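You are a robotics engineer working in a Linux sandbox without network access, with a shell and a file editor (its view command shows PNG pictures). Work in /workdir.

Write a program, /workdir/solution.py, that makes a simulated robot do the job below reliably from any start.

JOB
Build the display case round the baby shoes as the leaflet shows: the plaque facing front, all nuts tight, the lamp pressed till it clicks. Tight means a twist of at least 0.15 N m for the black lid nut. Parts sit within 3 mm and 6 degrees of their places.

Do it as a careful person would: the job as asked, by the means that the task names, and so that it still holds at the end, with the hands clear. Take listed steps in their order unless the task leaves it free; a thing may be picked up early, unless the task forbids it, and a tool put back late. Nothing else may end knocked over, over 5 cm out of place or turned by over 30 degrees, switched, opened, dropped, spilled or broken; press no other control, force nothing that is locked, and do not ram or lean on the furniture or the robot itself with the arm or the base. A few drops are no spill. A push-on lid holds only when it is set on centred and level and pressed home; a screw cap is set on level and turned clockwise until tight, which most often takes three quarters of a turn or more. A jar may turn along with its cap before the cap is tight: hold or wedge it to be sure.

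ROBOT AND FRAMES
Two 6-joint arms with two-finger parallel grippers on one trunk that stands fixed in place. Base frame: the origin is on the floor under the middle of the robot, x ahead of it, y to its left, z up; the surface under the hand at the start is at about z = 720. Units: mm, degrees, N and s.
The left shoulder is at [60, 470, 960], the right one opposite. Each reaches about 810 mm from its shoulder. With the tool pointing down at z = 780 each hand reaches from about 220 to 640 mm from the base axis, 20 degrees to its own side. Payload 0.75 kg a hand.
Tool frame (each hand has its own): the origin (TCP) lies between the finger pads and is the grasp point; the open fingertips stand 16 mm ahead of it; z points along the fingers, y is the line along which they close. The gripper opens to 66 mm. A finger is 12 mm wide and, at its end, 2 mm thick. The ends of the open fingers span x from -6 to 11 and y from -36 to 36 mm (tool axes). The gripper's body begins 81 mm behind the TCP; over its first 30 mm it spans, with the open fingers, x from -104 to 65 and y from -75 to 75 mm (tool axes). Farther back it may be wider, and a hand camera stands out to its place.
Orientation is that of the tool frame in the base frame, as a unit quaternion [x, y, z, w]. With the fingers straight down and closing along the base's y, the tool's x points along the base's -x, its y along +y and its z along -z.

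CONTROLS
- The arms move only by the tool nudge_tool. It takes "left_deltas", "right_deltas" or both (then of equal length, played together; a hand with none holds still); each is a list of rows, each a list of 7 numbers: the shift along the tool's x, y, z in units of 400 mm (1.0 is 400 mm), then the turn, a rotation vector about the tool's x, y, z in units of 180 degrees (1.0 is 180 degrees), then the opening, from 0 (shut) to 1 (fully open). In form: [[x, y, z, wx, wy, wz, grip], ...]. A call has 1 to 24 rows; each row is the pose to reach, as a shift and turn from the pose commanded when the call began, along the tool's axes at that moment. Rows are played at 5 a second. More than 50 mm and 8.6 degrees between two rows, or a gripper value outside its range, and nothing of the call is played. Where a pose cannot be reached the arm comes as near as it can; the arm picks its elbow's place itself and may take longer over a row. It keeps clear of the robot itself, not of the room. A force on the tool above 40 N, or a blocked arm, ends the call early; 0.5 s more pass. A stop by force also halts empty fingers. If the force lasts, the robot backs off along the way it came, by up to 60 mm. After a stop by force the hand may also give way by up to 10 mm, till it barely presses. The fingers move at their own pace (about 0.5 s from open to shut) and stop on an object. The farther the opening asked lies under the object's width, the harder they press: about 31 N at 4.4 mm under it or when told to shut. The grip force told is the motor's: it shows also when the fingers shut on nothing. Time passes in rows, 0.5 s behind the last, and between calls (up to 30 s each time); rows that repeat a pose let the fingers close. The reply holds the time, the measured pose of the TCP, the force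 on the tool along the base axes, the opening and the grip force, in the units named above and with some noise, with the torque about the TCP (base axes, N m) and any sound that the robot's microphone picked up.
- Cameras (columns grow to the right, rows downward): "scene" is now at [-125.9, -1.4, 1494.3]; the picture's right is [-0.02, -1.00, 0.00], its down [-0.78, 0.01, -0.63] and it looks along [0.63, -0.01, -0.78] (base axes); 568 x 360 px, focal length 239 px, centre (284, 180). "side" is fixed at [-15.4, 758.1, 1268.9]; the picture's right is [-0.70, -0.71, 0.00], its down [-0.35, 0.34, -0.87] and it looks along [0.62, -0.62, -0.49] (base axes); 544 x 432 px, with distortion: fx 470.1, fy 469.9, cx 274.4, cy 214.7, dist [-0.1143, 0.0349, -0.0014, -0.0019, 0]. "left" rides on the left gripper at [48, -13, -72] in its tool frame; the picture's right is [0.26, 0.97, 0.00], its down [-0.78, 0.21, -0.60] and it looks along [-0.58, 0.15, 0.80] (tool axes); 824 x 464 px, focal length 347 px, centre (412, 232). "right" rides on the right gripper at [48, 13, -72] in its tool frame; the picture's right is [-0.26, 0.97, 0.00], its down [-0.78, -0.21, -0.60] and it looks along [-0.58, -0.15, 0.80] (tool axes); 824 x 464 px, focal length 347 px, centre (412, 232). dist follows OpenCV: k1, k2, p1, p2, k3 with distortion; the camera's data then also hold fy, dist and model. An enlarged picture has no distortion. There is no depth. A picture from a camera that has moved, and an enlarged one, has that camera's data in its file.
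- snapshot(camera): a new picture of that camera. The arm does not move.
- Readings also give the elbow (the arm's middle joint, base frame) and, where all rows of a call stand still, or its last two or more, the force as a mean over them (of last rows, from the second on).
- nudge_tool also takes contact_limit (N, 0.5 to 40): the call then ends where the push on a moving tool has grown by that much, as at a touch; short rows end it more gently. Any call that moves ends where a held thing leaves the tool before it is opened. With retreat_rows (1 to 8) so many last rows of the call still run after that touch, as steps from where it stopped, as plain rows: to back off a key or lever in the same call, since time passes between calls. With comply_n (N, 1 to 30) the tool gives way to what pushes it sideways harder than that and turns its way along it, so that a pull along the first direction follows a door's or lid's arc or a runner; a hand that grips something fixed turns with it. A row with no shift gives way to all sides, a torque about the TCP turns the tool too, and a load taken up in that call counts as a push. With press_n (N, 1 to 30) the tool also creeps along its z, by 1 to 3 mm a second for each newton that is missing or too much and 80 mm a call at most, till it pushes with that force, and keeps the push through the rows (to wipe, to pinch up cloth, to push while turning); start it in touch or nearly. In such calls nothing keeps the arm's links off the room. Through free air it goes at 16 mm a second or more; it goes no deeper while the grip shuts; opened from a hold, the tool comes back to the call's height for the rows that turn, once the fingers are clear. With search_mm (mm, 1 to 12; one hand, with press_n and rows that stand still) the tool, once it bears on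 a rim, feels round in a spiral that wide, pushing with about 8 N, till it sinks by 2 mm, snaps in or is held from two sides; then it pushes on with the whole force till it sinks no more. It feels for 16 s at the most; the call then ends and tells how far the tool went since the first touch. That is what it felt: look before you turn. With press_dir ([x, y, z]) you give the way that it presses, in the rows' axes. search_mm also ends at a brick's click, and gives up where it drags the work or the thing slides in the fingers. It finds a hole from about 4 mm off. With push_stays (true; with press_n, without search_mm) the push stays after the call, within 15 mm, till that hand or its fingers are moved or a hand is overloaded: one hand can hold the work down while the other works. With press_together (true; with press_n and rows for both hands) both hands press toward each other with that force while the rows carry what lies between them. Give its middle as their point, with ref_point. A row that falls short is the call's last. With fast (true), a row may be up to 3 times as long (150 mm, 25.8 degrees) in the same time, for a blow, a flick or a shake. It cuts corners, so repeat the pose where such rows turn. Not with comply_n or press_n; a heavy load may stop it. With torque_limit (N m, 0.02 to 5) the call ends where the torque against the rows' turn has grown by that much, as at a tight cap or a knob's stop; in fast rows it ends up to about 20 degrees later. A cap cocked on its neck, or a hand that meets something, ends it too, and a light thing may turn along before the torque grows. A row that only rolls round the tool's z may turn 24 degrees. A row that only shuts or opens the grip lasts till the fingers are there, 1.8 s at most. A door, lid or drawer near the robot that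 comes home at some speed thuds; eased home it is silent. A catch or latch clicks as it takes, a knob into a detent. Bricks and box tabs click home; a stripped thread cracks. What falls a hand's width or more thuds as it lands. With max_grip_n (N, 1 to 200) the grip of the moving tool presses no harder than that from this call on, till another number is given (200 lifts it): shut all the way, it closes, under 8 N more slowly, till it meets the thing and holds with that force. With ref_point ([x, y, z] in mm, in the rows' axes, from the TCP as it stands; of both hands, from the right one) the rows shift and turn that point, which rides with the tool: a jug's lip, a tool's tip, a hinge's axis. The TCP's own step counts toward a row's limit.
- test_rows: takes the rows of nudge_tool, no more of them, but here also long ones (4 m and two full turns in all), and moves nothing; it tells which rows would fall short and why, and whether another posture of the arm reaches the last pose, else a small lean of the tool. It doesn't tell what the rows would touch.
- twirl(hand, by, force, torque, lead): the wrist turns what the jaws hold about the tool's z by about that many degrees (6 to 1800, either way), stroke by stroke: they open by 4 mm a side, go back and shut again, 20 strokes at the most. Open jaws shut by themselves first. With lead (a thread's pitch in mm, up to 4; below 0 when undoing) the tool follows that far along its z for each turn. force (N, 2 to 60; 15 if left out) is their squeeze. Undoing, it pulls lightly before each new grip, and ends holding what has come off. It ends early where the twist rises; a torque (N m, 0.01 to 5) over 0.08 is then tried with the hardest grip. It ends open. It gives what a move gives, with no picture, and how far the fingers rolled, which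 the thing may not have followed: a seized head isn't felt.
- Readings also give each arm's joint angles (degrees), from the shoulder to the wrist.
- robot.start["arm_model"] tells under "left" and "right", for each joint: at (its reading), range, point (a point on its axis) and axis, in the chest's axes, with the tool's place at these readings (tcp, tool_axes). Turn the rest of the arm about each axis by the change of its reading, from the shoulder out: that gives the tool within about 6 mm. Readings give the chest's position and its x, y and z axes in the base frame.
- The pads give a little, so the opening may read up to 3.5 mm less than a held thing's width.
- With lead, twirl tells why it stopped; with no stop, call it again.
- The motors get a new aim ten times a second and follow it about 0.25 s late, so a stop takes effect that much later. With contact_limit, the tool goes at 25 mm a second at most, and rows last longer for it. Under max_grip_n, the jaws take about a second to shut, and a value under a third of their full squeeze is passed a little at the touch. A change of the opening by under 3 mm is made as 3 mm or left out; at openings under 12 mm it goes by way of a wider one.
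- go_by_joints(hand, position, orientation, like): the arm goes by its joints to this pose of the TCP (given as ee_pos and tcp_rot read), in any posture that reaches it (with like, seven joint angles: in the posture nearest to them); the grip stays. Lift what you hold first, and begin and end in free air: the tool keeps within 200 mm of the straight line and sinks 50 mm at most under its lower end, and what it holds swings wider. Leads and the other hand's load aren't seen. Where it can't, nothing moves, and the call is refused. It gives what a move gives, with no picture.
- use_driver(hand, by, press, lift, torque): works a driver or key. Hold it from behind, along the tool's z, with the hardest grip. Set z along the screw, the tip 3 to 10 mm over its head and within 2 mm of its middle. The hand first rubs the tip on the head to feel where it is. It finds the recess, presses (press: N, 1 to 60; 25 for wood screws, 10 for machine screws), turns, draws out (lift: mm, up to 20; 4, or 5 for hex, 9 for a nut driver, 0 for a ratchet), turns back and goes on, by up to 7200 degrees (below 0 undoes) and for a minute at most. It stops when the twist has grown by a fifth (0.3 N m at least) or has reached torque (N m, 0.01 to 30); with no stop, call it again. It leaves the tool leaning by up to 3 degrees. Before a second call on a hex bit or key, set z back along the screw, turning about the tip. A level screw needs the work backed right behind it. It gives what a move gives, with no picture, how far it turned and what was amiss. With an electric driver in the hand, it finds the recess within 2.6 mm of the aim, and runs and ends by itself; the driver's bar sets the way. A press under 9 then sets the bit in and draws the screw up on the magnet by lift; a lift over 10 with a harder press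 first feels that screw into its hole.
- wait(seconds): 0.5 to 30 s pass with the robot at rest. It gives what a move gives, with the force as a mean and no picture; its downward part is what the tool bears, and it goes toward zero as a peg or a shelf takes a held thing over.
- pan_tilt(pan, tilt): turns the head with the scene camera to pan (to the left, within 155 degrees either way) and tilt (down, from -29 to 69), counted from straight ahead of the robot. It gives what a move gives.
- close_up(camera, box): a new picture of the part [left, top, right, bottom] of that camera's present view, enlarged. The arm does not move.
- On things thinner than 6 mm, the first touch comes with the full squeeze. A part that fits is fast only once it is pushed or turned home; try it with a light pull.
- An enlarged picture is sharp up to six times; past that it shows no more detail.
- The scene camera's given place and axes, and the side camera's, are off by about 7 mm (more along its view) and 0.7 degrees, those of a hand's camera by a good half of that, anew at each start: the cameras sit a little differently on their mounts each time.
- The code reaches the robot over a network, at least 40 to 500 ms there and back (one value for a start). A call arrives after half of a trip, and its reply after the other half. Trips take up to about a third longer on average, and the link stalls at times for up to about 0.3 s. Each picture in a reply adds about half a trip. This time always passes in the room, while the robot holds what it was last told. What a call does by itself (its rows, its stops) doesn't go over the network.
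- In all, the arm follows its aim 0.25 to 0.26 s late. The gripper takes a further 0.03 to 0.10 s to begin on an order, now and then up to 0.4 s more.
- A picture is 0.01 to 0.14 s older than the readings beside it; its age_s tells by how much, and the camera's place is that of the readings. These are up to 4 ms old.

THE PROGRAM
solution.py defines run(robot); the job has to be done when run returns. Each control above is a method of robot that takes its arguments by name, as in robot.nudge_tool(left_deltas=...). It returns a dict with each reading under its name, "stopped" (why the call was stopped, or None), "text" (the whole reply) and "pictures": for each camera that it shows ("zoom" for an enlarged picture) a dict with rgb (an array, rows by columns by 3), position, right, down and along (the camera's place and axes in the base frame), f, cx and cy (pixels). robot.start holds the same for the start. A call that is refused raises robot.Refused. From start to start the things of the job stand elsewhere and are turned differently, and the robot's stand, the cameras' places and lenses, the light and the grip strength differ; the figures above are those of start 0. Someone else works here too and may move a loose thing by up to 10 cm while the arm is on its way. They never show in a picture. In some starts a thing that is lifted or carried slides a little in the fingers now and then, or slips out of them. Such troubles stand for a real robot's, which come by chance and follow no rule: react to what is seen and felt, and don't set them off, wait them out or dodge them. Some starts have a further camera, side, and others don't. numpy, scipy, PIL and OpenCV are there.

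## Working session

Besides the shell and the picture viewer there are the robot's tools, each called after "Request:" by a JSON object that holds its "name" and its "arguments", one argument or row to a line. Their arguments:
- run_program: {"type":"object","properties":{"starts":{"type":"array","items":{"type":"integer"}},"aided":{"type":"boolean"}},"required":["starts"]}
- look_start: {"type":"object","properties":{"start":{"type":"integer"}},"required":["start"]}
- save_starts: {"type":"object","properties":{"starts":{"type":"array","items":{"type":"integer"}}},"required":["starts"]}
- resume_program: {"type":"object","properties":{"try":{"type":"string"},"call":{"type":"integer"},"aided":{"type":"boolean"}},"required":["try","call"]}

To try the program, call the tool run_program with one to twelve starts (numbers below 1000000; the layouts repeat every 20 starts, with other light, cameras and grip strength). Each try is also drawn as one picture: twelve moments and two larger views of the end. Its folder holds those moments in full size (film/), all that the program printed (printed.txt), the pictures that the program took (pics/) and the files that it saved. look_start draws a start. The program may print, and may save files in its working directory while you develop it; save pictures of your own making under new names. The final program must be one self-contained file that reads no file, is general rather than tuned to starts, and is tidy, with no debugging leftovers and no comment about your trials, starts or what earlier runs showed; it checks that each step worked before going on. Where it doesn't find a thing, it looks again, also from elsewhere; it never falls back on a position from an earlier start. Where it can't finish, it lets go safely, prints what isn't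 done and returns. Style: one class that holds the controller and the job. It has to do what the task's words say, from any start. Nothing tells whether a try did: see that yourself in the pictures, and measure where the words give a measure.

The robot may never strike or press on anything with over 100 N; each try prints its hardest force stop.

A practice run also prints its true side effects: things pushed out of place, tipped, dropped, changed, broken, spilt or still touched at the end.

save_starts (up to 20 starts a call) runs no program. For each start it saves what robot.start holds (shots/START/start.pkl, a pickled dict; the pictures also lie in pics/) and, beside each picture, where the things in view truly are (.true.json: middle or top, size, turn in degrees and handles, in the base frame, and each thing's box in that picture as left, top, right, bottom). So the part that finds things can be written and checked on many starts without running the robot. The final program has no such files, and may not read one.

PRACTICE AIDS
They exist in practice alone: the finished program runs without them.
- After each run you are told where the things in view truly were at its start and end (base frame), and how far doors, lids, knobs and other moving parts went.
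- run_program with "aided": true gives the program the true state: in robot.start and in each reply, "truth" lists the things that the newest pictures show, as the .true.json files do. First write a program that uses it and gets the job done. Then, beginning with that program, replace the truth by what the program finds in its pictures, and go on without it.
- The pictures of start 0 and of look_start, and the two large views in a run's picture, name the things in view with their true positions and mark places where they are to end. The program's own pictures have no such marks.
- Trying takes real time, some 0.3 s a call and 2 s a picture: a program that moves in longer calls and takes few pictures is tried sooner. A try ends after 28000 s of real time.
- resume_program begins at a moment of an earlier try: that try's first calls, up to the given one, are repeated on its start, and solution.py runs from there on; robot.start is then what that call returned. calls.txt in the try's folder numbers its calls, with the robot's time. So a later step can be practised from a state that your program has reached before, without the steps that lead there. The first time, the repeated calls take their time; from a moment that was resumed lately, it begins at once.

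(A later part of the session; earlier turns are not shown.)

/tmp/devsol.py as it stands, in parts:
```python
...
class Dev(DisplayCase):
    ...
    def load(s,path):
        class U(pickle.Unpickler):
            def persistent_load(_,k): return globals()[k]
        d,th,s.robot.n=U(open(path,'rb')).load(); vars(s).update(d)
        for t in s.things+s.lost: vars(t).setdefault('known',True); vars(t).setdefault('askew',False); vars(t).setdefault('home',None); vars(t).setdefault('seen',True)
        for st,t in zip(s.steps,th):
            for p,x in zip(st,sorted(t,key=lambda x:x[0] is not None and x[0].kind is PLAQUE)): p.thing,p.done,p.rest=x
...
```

View /tmp/a.jpg

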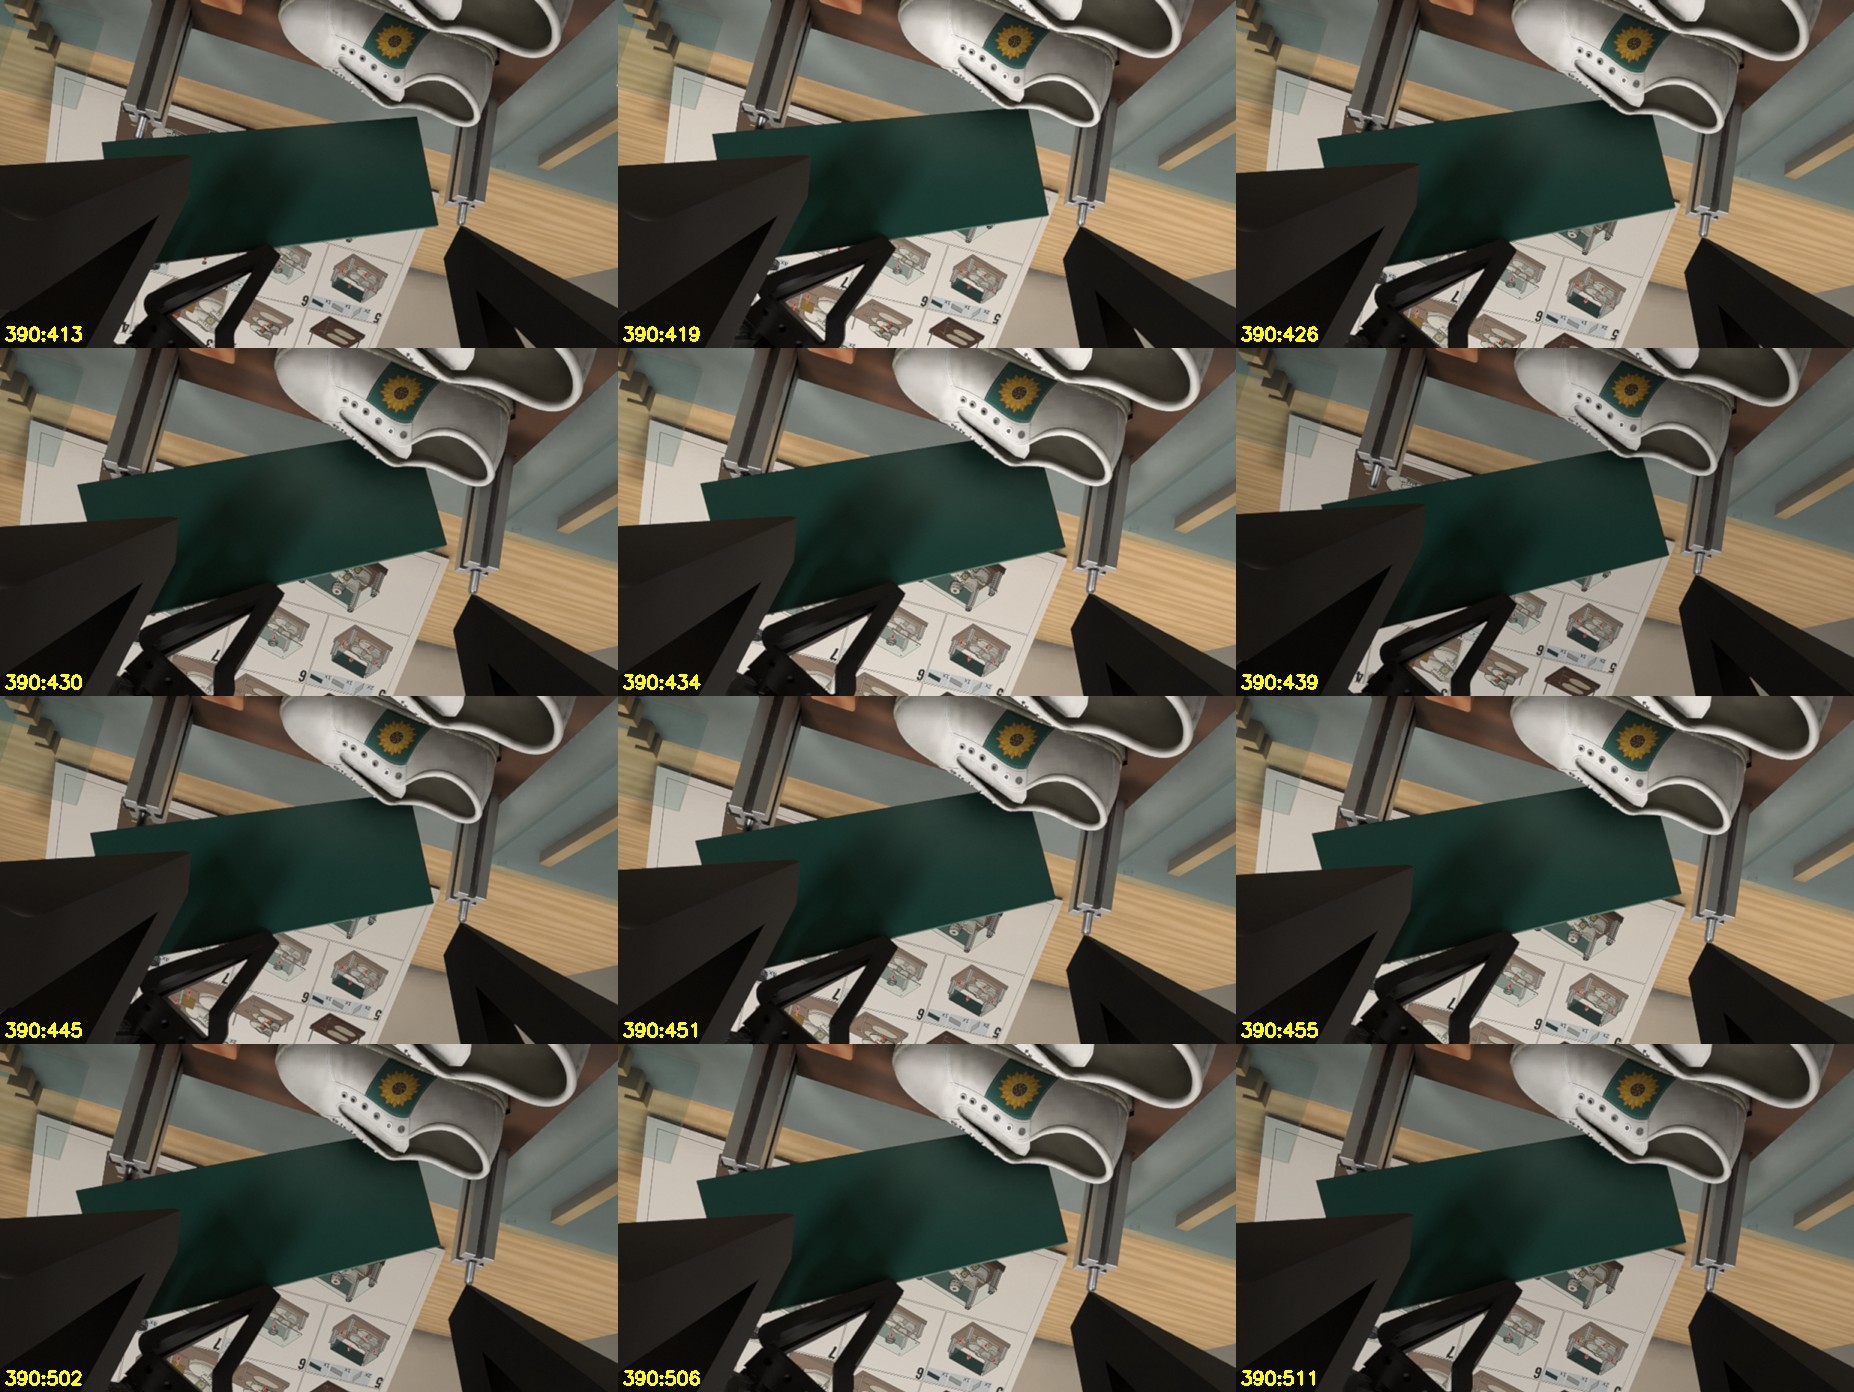

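View /tmp/b.jpg

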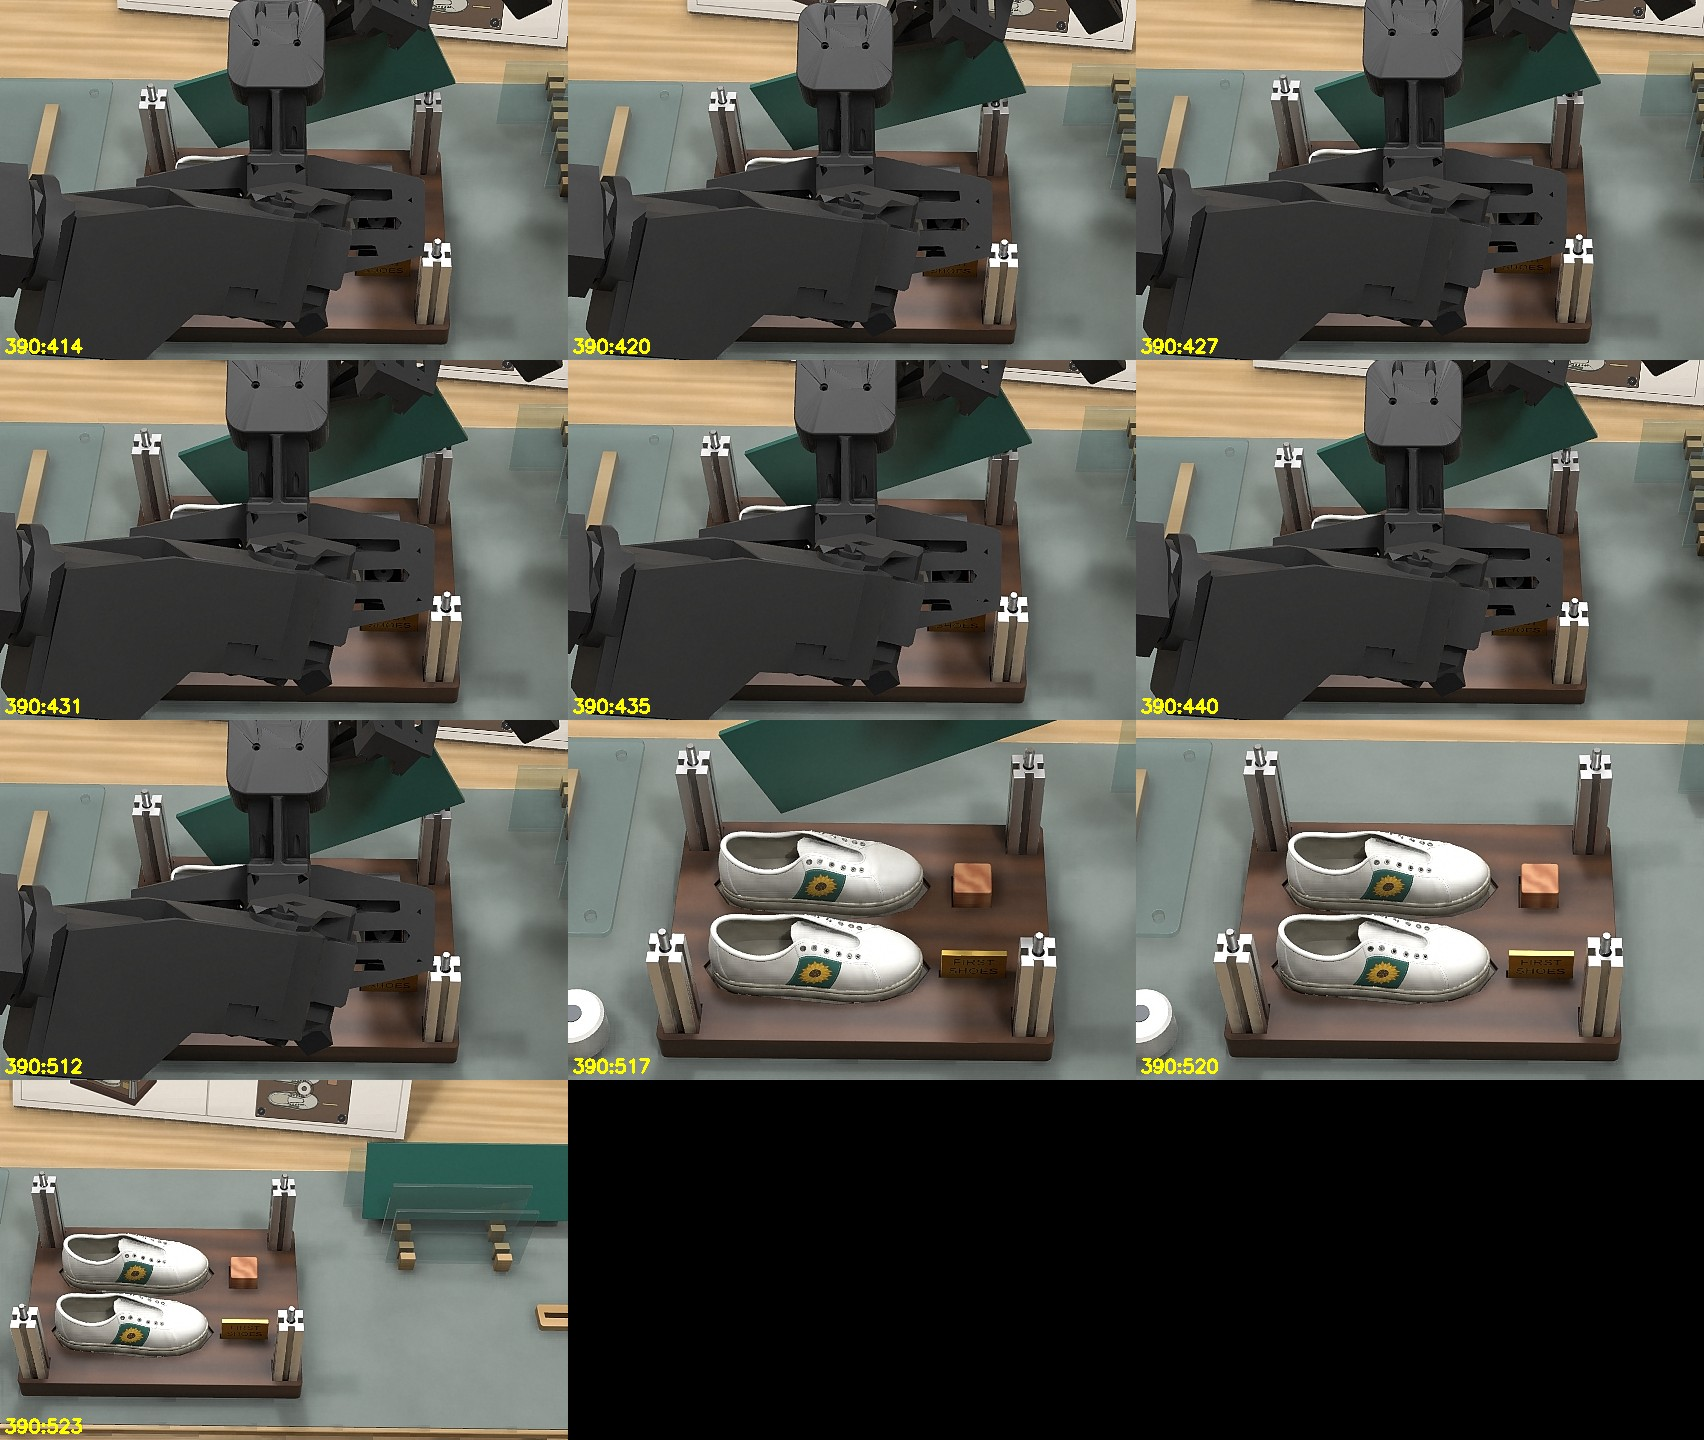

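View /tmp/c.jpg

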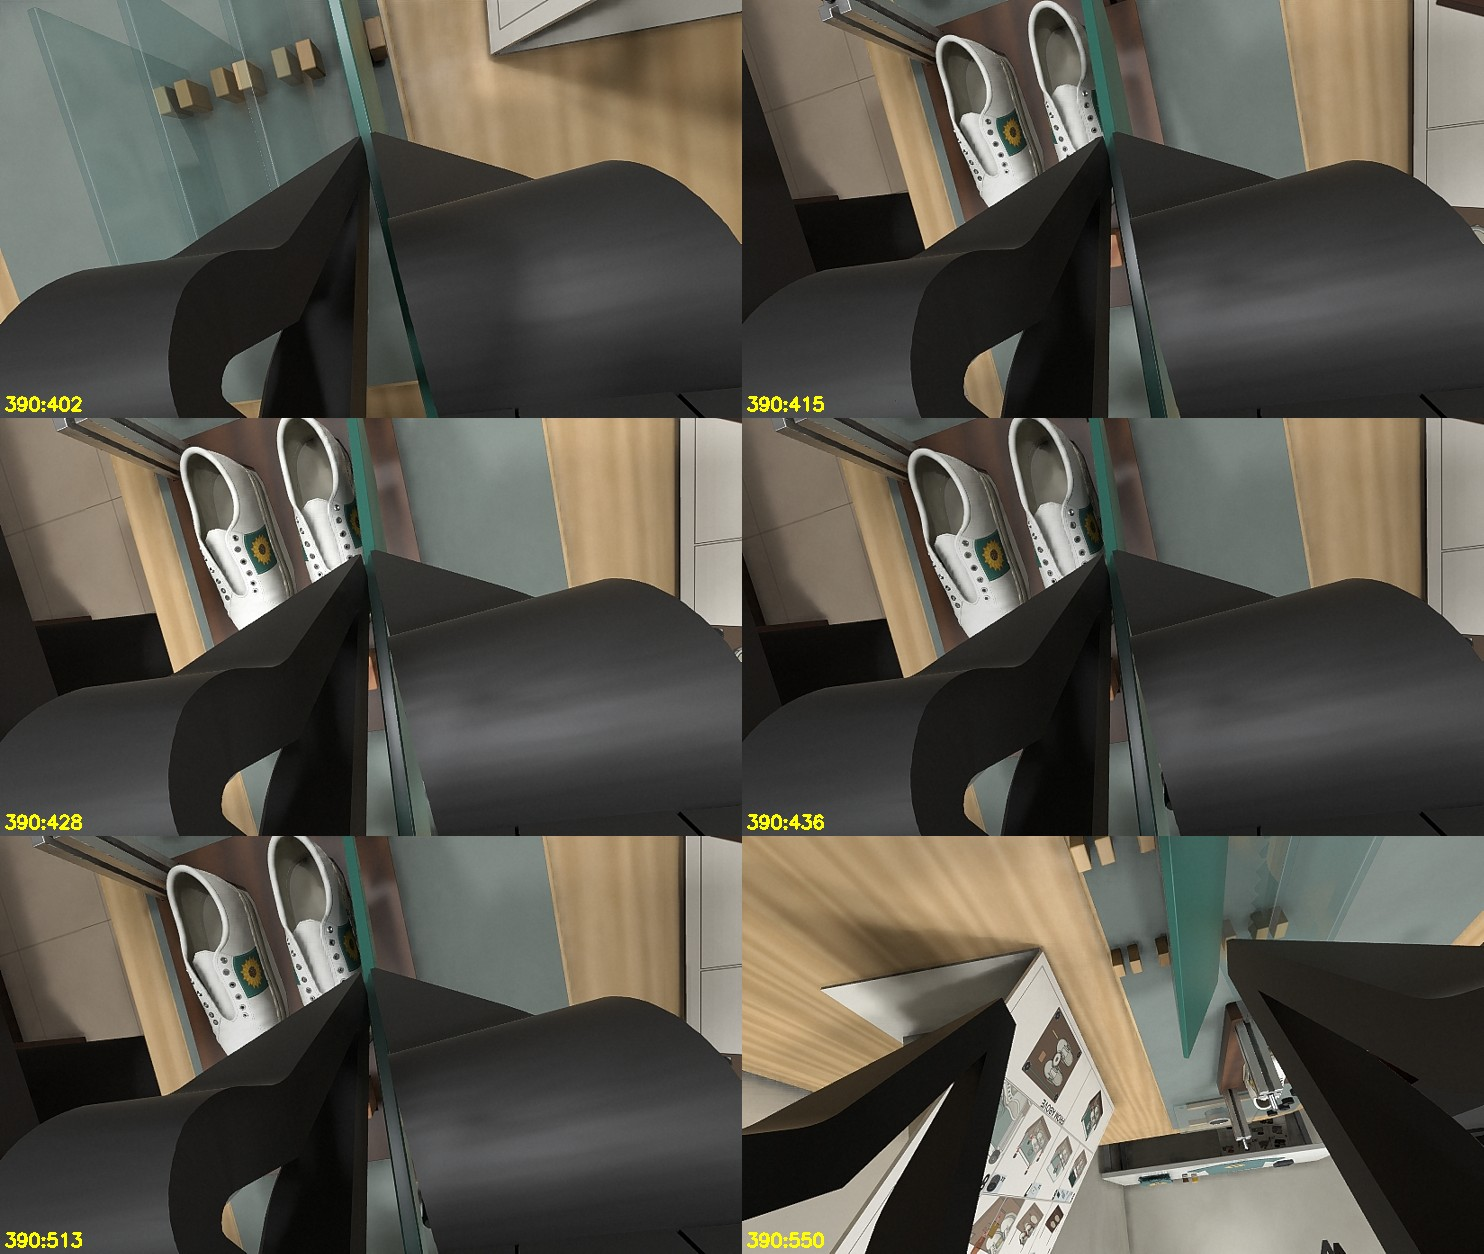

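```bash
cd /workdir && python3 dev/sheet.py /tmp/a.jpg runs/036_start390 404 407 409 410 -c 2 -r -s 0.9; cat src/b_edges.py | sed -n 95,210p; python3 - <<'EOF'
import glob,os,json
d='/workdir/runs/036_start388'
L=[(int(os.path.basename(f).split('_')[0]),f) for f in glob.glob(d+'/pics/*.json')]
out=[]
for n,f in sorted(L):
    if 650<n<1350:
        j=json.load(open(f))
        if j['position'][2]>1400 and j['f']>500: out.append(n)
print(out)
EOF
```

```text
    front_a = np.sum(unit(eye - middle) * model[:, 6:9], 1) > 0
    front_b = np.sum(unit(eye - middle) * model[:, 9:12], 1) > 0
    kind = model[:, 18]
    shown = (kind == ALWAYS) | (front_a != front_b) | (front_a & (kind == SHARP))
    model, crease = model[shown], (front_a & front_b)[shown]
    ends = apply(pose, model[:, :6].reshape(-1, 2, 3))
    length = np.linalg.norm(np.diff(project(view, ends), axis=1)[:, 0], axis=1)
    length = np.where(ends[..., 2].min(1) < 10, 800, np.minimum(length, 3000))
    counts = np.maximum(np.round(length / spacing), length > spacing / 4).astype(int)
    index = np.repeat(np.arange(len(model)), counts)
    along = (np.arange(len(index)) - np.repeat(np.cumsum(counts) - counts, counts) + 0.5) / counts[index]
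    rows, crease = model[index], crease[index, None]
    direction = unit(rows[:, 3:6] - rows[:, :3])
    points = rows[:, :3] + (rows[:, 3:6] - rows[:, :3]) * along[:, None]
    seen = apply(pose, points)
    pixels = project(view, seen)
    tangents = unit(project(view, apply(pose, points + 0.1 * direction)) - pixels)
    normals = tangents[:, ::-1] * [-1, 1]
    within_a = np.cross(direction, rows[:, 6:9])
    within_a *= -np.sign(np.sum(within_a * rows[:, 9:12], 1, keepdims=True))
    inward = np.where(crease & within_a.any(1, keepdims=True), within_a, -unit(rows[:, 6:9] + rows[:, 9:12]))
    normals *= np.sign(np.sum((project(view, apply(pose, points + 0.1 * inward)) - pixels) * normals, 1, keepdims=True))
    height, width = view.image.shape[:2]
    keep = (seen[:, 2] > 10) & (whole | np.all((pixels > 3) & (pixels < [width - 4, height - 4]), 1))
    keep[keep] = ~hidden(seen[keep], solids)
    share = np.minimum(length[index] / counts[index] / spacing, 1.0)
    return Record(points=points[keep], pixels=pixels[keep], normals=normals[keep], tinted=rows[keep, 18] == TINTED,
                  tones=np.where(crease, rows[:, 15:18], rows[:, 12:15])[keep], weights=(rows[:, 19] * share)[keep],
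                  span=np.minimum(length[index] / counts[index], spacing)[keep])


def tint_steps(profile, slope, width):
    """The profiles' slopes towards the colour that glass would give them, and how well the whole step suits glass."""
    ahead, behind = (profile[:, np.clip(np.arange(profile.shape[1]) + side * width, 0, profile.shape[1] - 1)] for side in (1, -1))
    expected, found = (behind * (GLASS_PASSES - 1) + GLASS_ADDS) @ HUES, (ahead - behind) @ HUES
    return 7 * np.sum(slope @ HUES * unit(expected), 2), np.exp(-np.sum((found - 0.9 * expected) ** 2, 2) / 5)


def edge_candidates(view, samples, reach, faint, keep=4):
    """For each sample the offsets along its normal of the nearby picture edges, and their worth (0 to 1)."""
    stride, blur = 1.0 if reach > 12 else 0.5, max(1.0 if samples.tinted.any() else 0.7, reach / 25)
    offsets = np.arange(-reach - 2, reach + 2.01, stride)
    tangents = samples.normals[:, ::-1] * [-1, 1] * samples.span[:, None]
    profile, alongs = 0.0, np.linspace(-0.4, 0.4, 9 if samples.tinted.any() else 5)
    for along in alongs:
        grid = (samples.pixels + along * tangents)[:, None] + samples.normals[:, None] * offsets[None, :, None]
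        profile = profile + cv2.remap(view.image, grid.astype(np.float32), None, cv2.INTER_LINEAR,
                                      borderMode=cv2.BORDER_REPLICATE).astype(np.float32) / len(alongs)
    profile = cv2.GaussianBlur(profile, (0, 1), blur / stride)
    slope = np.gradient(profile, stride, axis=1)
    signed = np.einsum('ijk,ik->ij', slope, samples.tones)
    strength, suits = np.where(samples.tones.any(1)[:, None], signed, np.linalg.norm(slope, axis=2)), np.ones(signed.shape)
    strength[samples.tinted], suits[samples.tinted] = tint_steps(profile[samples.tinted], slope[samples.tinted], round(2 * blur / stride))
    before, here, after = strength[:, :-2], strength[:, 1:-1], strength[:, 2:]
    peaks = np.where((here > before) & (here >= after), np.maximum(here, 0), 0) * suits[:, 1:-1]
    best = np.argsort(-peaks, 1)[:, :keep]
    before, here, after, peaks = (np.take_along_axis(a, best, 1) for a in (before, here, after, peaks))
    refined = np.clip(0.5 * (before - after) / np.minimum(before - 2 * here + after, -1e-6), -0.5, 0.5)
    worth = peaks ** 2 / (peaks ** 2 + faint ** 2)
    return offsets[1:-1][best] + refined * stride, worth * np.sqrt(peaks / np.maximum(peaks[:, :1], 1e-6))


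def fit_edges(view, model, start, doubt, solids, faint, tries=1500):
    """Lays an edge model onto a picture. start is its expected pose in the camera's frame, doubt that pose's covariance.

    Returns the step from start, its covariance, and how much of the model's visible edges lies on edges of the picture.
    """
    root, random = np.linalg.cholesky(doubt), np.random.default_rng(0)
    x, spread = np.zeros(6), np.eye(6)
    fit = Record(step=np.zeros(6), doubt=doubt, pose=start, match=0.0, support=0.0, shown=0.0)
    size = np.ptp(model[:, :3], axis=0).max() * view.f / max(np.linalg.norm(start[:3, 3]), 100)
    for _ in range(6):
        samples = visible_samples(view, model, fit.pose, solids, np.clip(size / 14, 4, 12))
        if len(samples.points) < 4:
            break
        seen, weights = apply(fit.pose, samples.points), samples.weights
        across = np.c_[samples.normals, -np.sum(samples.normals * seen[:, :2], 1) / seen[:, 2]] * view.f / seen[:, 2:]
        across = across @ fit.pose[:3, :3]
        slopes = np.c_[across @ fit.pose[:3, :3].T @ start[:3, :3], np.cross(samples.points, across) * DEG] @ root
        sigma = np.sqrt(np.percentile(np.sum(slopes @ spread * slopes, 1), 75))
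        reach = float(np.clip(np.ceil(2.5 * sigma), 4, 90))
        offsets, worth = edge_candidates(view, samples, reach, faint, 4 if reach < 20 else 8)

        def agreement(steps, width, some=slice(None)):
            gaps = ((steps @ slopes[some].T)[..., None] - offsets[some]).astype(np.float32)
            return worth[some] * np.exp(gaps ** 2 * np.float32(-0.5 / width ** 2))

        def merit(steps, width, some=slice(None)):
            near = agreement(steps, width, some).max(-1)
            return near @ weights[some] * (weights.sum() / weights[some].sum()) - 0.5 * np.sum((x + steps) ** 2, -1)

        def settle(step, width, last):
            while True:
                for _ in range(3):
                    near = agreement(step, width)
                    near = near / (near.sum(1, keepdims=True) + 0.15) * weights[:, None] / width ** 2
                    information = slopes.T * near.sum(1) @ slopes + np.eye(6)
                    step = np.linalg.solve(information, slopes.T @ np.sum(near * offsets, 1) - x)
                if width <= last:
                    return step, information
                width = max(last, width * 0.6)

        last, seeds = max(0.7, reach / 20), np.zeros((1, 6))
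        if reach > 5:
            draws = random.multivariate_normal(np.zeros(6), spread, tries)
            some = random.permutation(len(slopes))[:100]
            seeds = np.vstack([seeds, draws[np.argsort(-merit(draws, reach / 7, some))[:6]]])
        step, information = max((settle(seed, max(reach / 6, 1.2), last) for seed in seeds), key=lambda s: merit(s[0], last * 1.3))
        x, left = x + step, np.linalg.inv(information)
        support = agreement(step, 1.0).max(1) @ weights
        fit = Record(step=root @ x, doubt=root @ left @ root.T, pose=nudged(start, root @ x), surprise=x @ x,
                     match=support / weights.sum(), support=support, shown=weights.sum())
        if reach <= 5 and np.percentile(np.abs(slopes @ step), 90) < 1.0:
            break
        spread = spread / 12 + left if reach > 14 else left
    return fit
[657, 663, 669, 675, 679, 683, 687, 691, 695, 699, 707, 721, 724, 739, 753, 767, 770, 785, 799, 813, 816, 831, 845, 859, 862, 876, 891, 905, 908, 911, 914, 921, 923, 936, 939, 953, 967, 982, 985, 999, 1013, 1027, 1030, 1045, 1059, 1073, 1076, 1090, 1105, 1119, 1122, 1125, 1128, 1135, 1137, 1148, 1151, 1162, 1175, 1178, 1194, 1263, 1289, 1303, 1306, 1319]
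```

View /tmp/a.jpg

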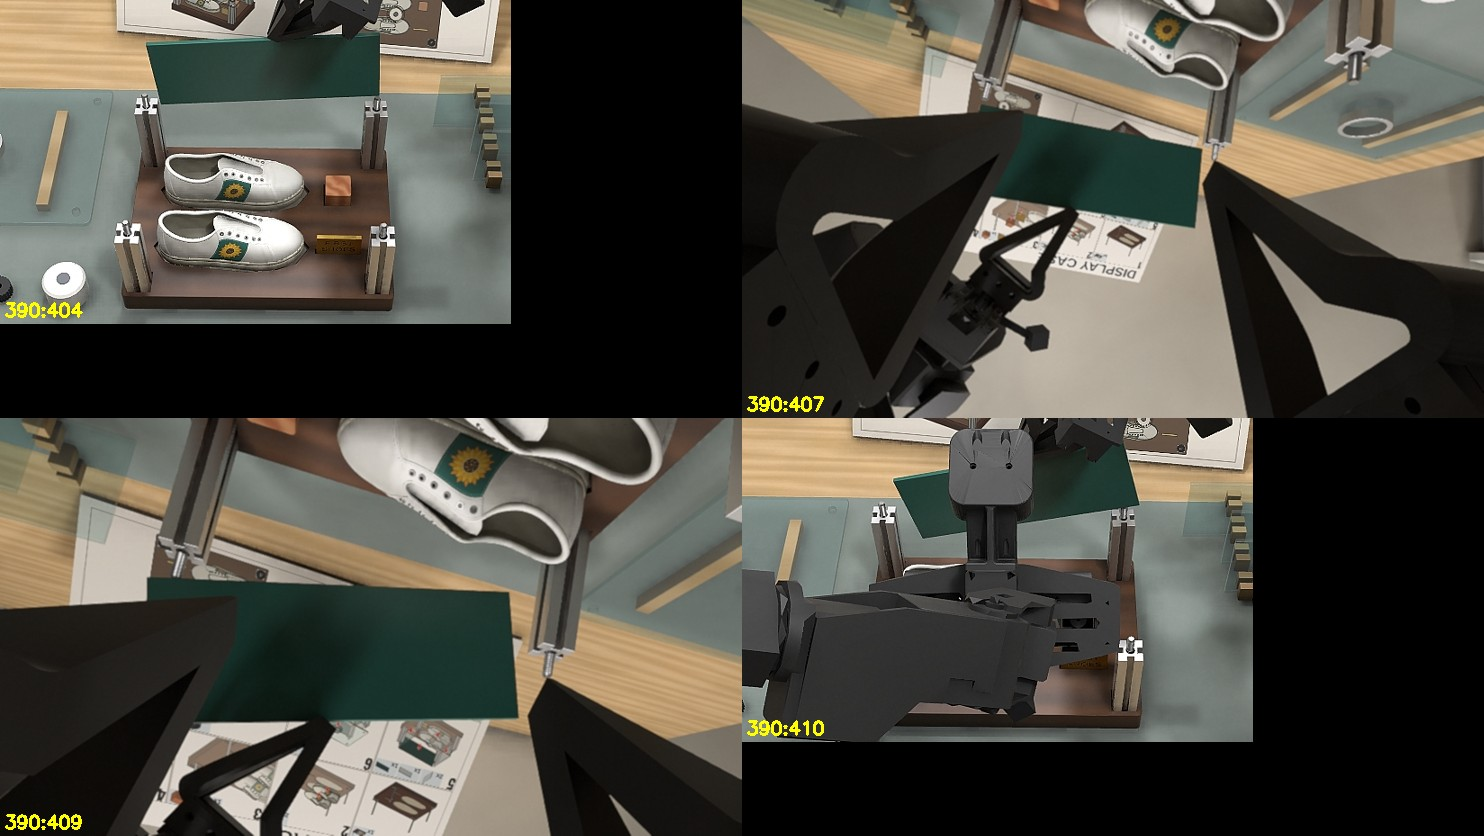

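```bash
cd /workdir && grep -n "def pane\|GREEN\|LONG_PANE\|SHORT_PANE\|^LID\|^PAD\|def kind" -A3 src/e_parts.py src/c_arm.py | cut -c1-200 | head -90; ls runs/031_start35*/kept.pkl runs/031_start36*/kept.pkl | wc -l
```

```text
src/e_parts.py:12:def kind(name, model, solids, period, grain=2.5, **more):
src/e_parts.py-13-    """A kind of thing. Its frame lies in the middle of its foot, and it looks the same after a turn by period.
src/e_parts.py-14-
src/e_parts.py-15-    It is searched for by its mark and known by its portrait, which includes the stand that it is delivered in;
--
src/e_parts.py:73:def pane_kind(name, length, tone=None):
src/e_parts.py-74-    """A clear pane is searched for by its rack, the other one by its tone. Seen edge on, a pane shows its profile."""
src/e_parts.py-75-    blocks, outline = [(x, y) for y in (-6, 6) for x in (-45, 45)], rectangle(length, 4)
src/e_parts.py-76-    if tone is None:
--
src/e_parts.py:110:SHORT_PANE, LONG_PANE, PANEL = pane_kind('short pane', 127), pane_kind('long pane', 197), pane_kind('green panel', 197, GREENISH)
src/e_parts.py-111-IN_STAND = np.vstack([prism(rectangle(40, 4), 8, 32, YELLOWISH), prism(rectangle(54, 24), 0, 8, YELLOWISH)[:8]])
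src/e_parts.py-112-PLAQUE = kind('plaque', prism(rectangle(40, 4), 0, 32, YELLOWISH), [block((40, 4, 32))], 360, 2.0, portrait=IN_STAND, mark=IN_STAND,
src/e_parts.py-113-              stand_solids=block((54, 24, 8)), holds=[(x, 0, 21) for x in (0, -10, 10)], width=4.0, topples=(90,), rocks=4.0)
--
src/e_parts.py:119:KIT = [(SHOE, 2), (PANEL, 1), (LID, 1), (POST, 4), (LONG_PANE, 1), (SHORT_PANE, 2), (PLAQUE, 1), (LAMP, 1), (NUT, 4), (CUBE, 1)]
src/e_parts.py-120-TABLE_TOP = block((2000, 3000, 30), 1190, low=TABLE - 30)
src/e_parts.py-121-TRUNK = np.vstack([block((336, 1200, 333), low=500)] + [block((150, 150, 500), 60, y, 500) for y in (470, -470)])
src/e_parts.py-122-CASE = block((170, 240, ROOF))
--
src/e_parts.py:140:             ((PANEL, 70, 0, 90), (SHORT_PANE, 0, 105, 0), (SHORT_PANE, 0, -105, 0), (LONG_PANE, -70, 0, 90))]
src/e_parts.py-141-    for pane in panes:
src/e_parts.py-142-        pane.guides = sorted(posts, key=lambda post: np.linalg.norm(post.seats[0, :2, 3] - pane.seats[0, :2, 3]))[:2]
src/e_parts.py-143-    lid, nuts = place(LID, 0, 0, POST_TOP, 0, ROD_TOP - POST_TOP), [place(NUT, x, y, ROOF, 0, ROD_TOP - ROOF, proud=4) for x, y in RODS]
--
src/c_arm.py:21:PAD = np.array([3.5, 0.0, 11.0])
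src/c_arm.py-22-HAND_BODY = np.vstack([wedge((-33, 33, -76, 76, -112), (-33, 33, -76, 76, -80)),
src/c_arm.py-23-                       wedge((-106, 0, -26, 26, -172), (-106, 0, -26, 26, -100)),
src/c_arm.py-24-                       wedge((-35, 35, -32, 32, -235), (-35, 35, -32, 32, -112))])
12
```

```bash
cd /workdir && python3 - <<'EOF'
import json,numpy as np
np.set_printoptions(precision=2,suppress=True)
for n in (402,405,411,415,421,428,432,436,441,513):
    j=json.load(open(f'runs/036_start390/pics/{n}_right.json'))
    R=np.c_[j['right'],j['down'],j['along']]
    M=np.array([[-0.26,0.97,0],[-0.78,-0.21,-0.60],[-0.58,-0.15,0.80]]).T
    T=R@M.T; p=np.array(j['position'])-T@[48,13,-72]
    print(n,p,'z',T[:,2],'tilt',np.degrees(np.arctan2(T[1,2],-T[2,2])).round(1))
EOF
python3 dev/sheet.py /tmp/a.jpg runs/036_start388 721 724 767 813 908 911 936 939 1119 1148 1151 1175 -c 3 -r -s 1
```

```text
402 [ 566.03 -242.82  822.61] z [ 0.01  0.47 -0.88] tilt 28.3
405 [464.87  30.78 928.71] z [ 0.01  0.5  -0.87] tilt 29.7
411 [467.53  30.54 909.72] z [ 0.01  0.49 -0.87] tilt 29.5
415 [465.55  30.17 899.7 ] z [-0.    0.49 -0.87] tilt 29.3
421 [468.08  26.45 894.57] z [ 0.01  0.54 -0.84] tilt 32.4
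428 [465.59  29.93 889.52] z [ 0.    0.49 -0.87] tilt 29.5
432 [465.76  30.85 881.08] z [ 0.    0.5  -0.87] tilt 29.7
436 [467.83  32.47 880.58] z [ 0.01  0.5  -0.87] tilt 30.0
441 [466.06  31.07 900.71] z [-0.    0.49 -0.87] tilt 29.3
513 [467.53  32.23 880.48] z [ 0.01  0.5  -0.87] tilt 30.1
```

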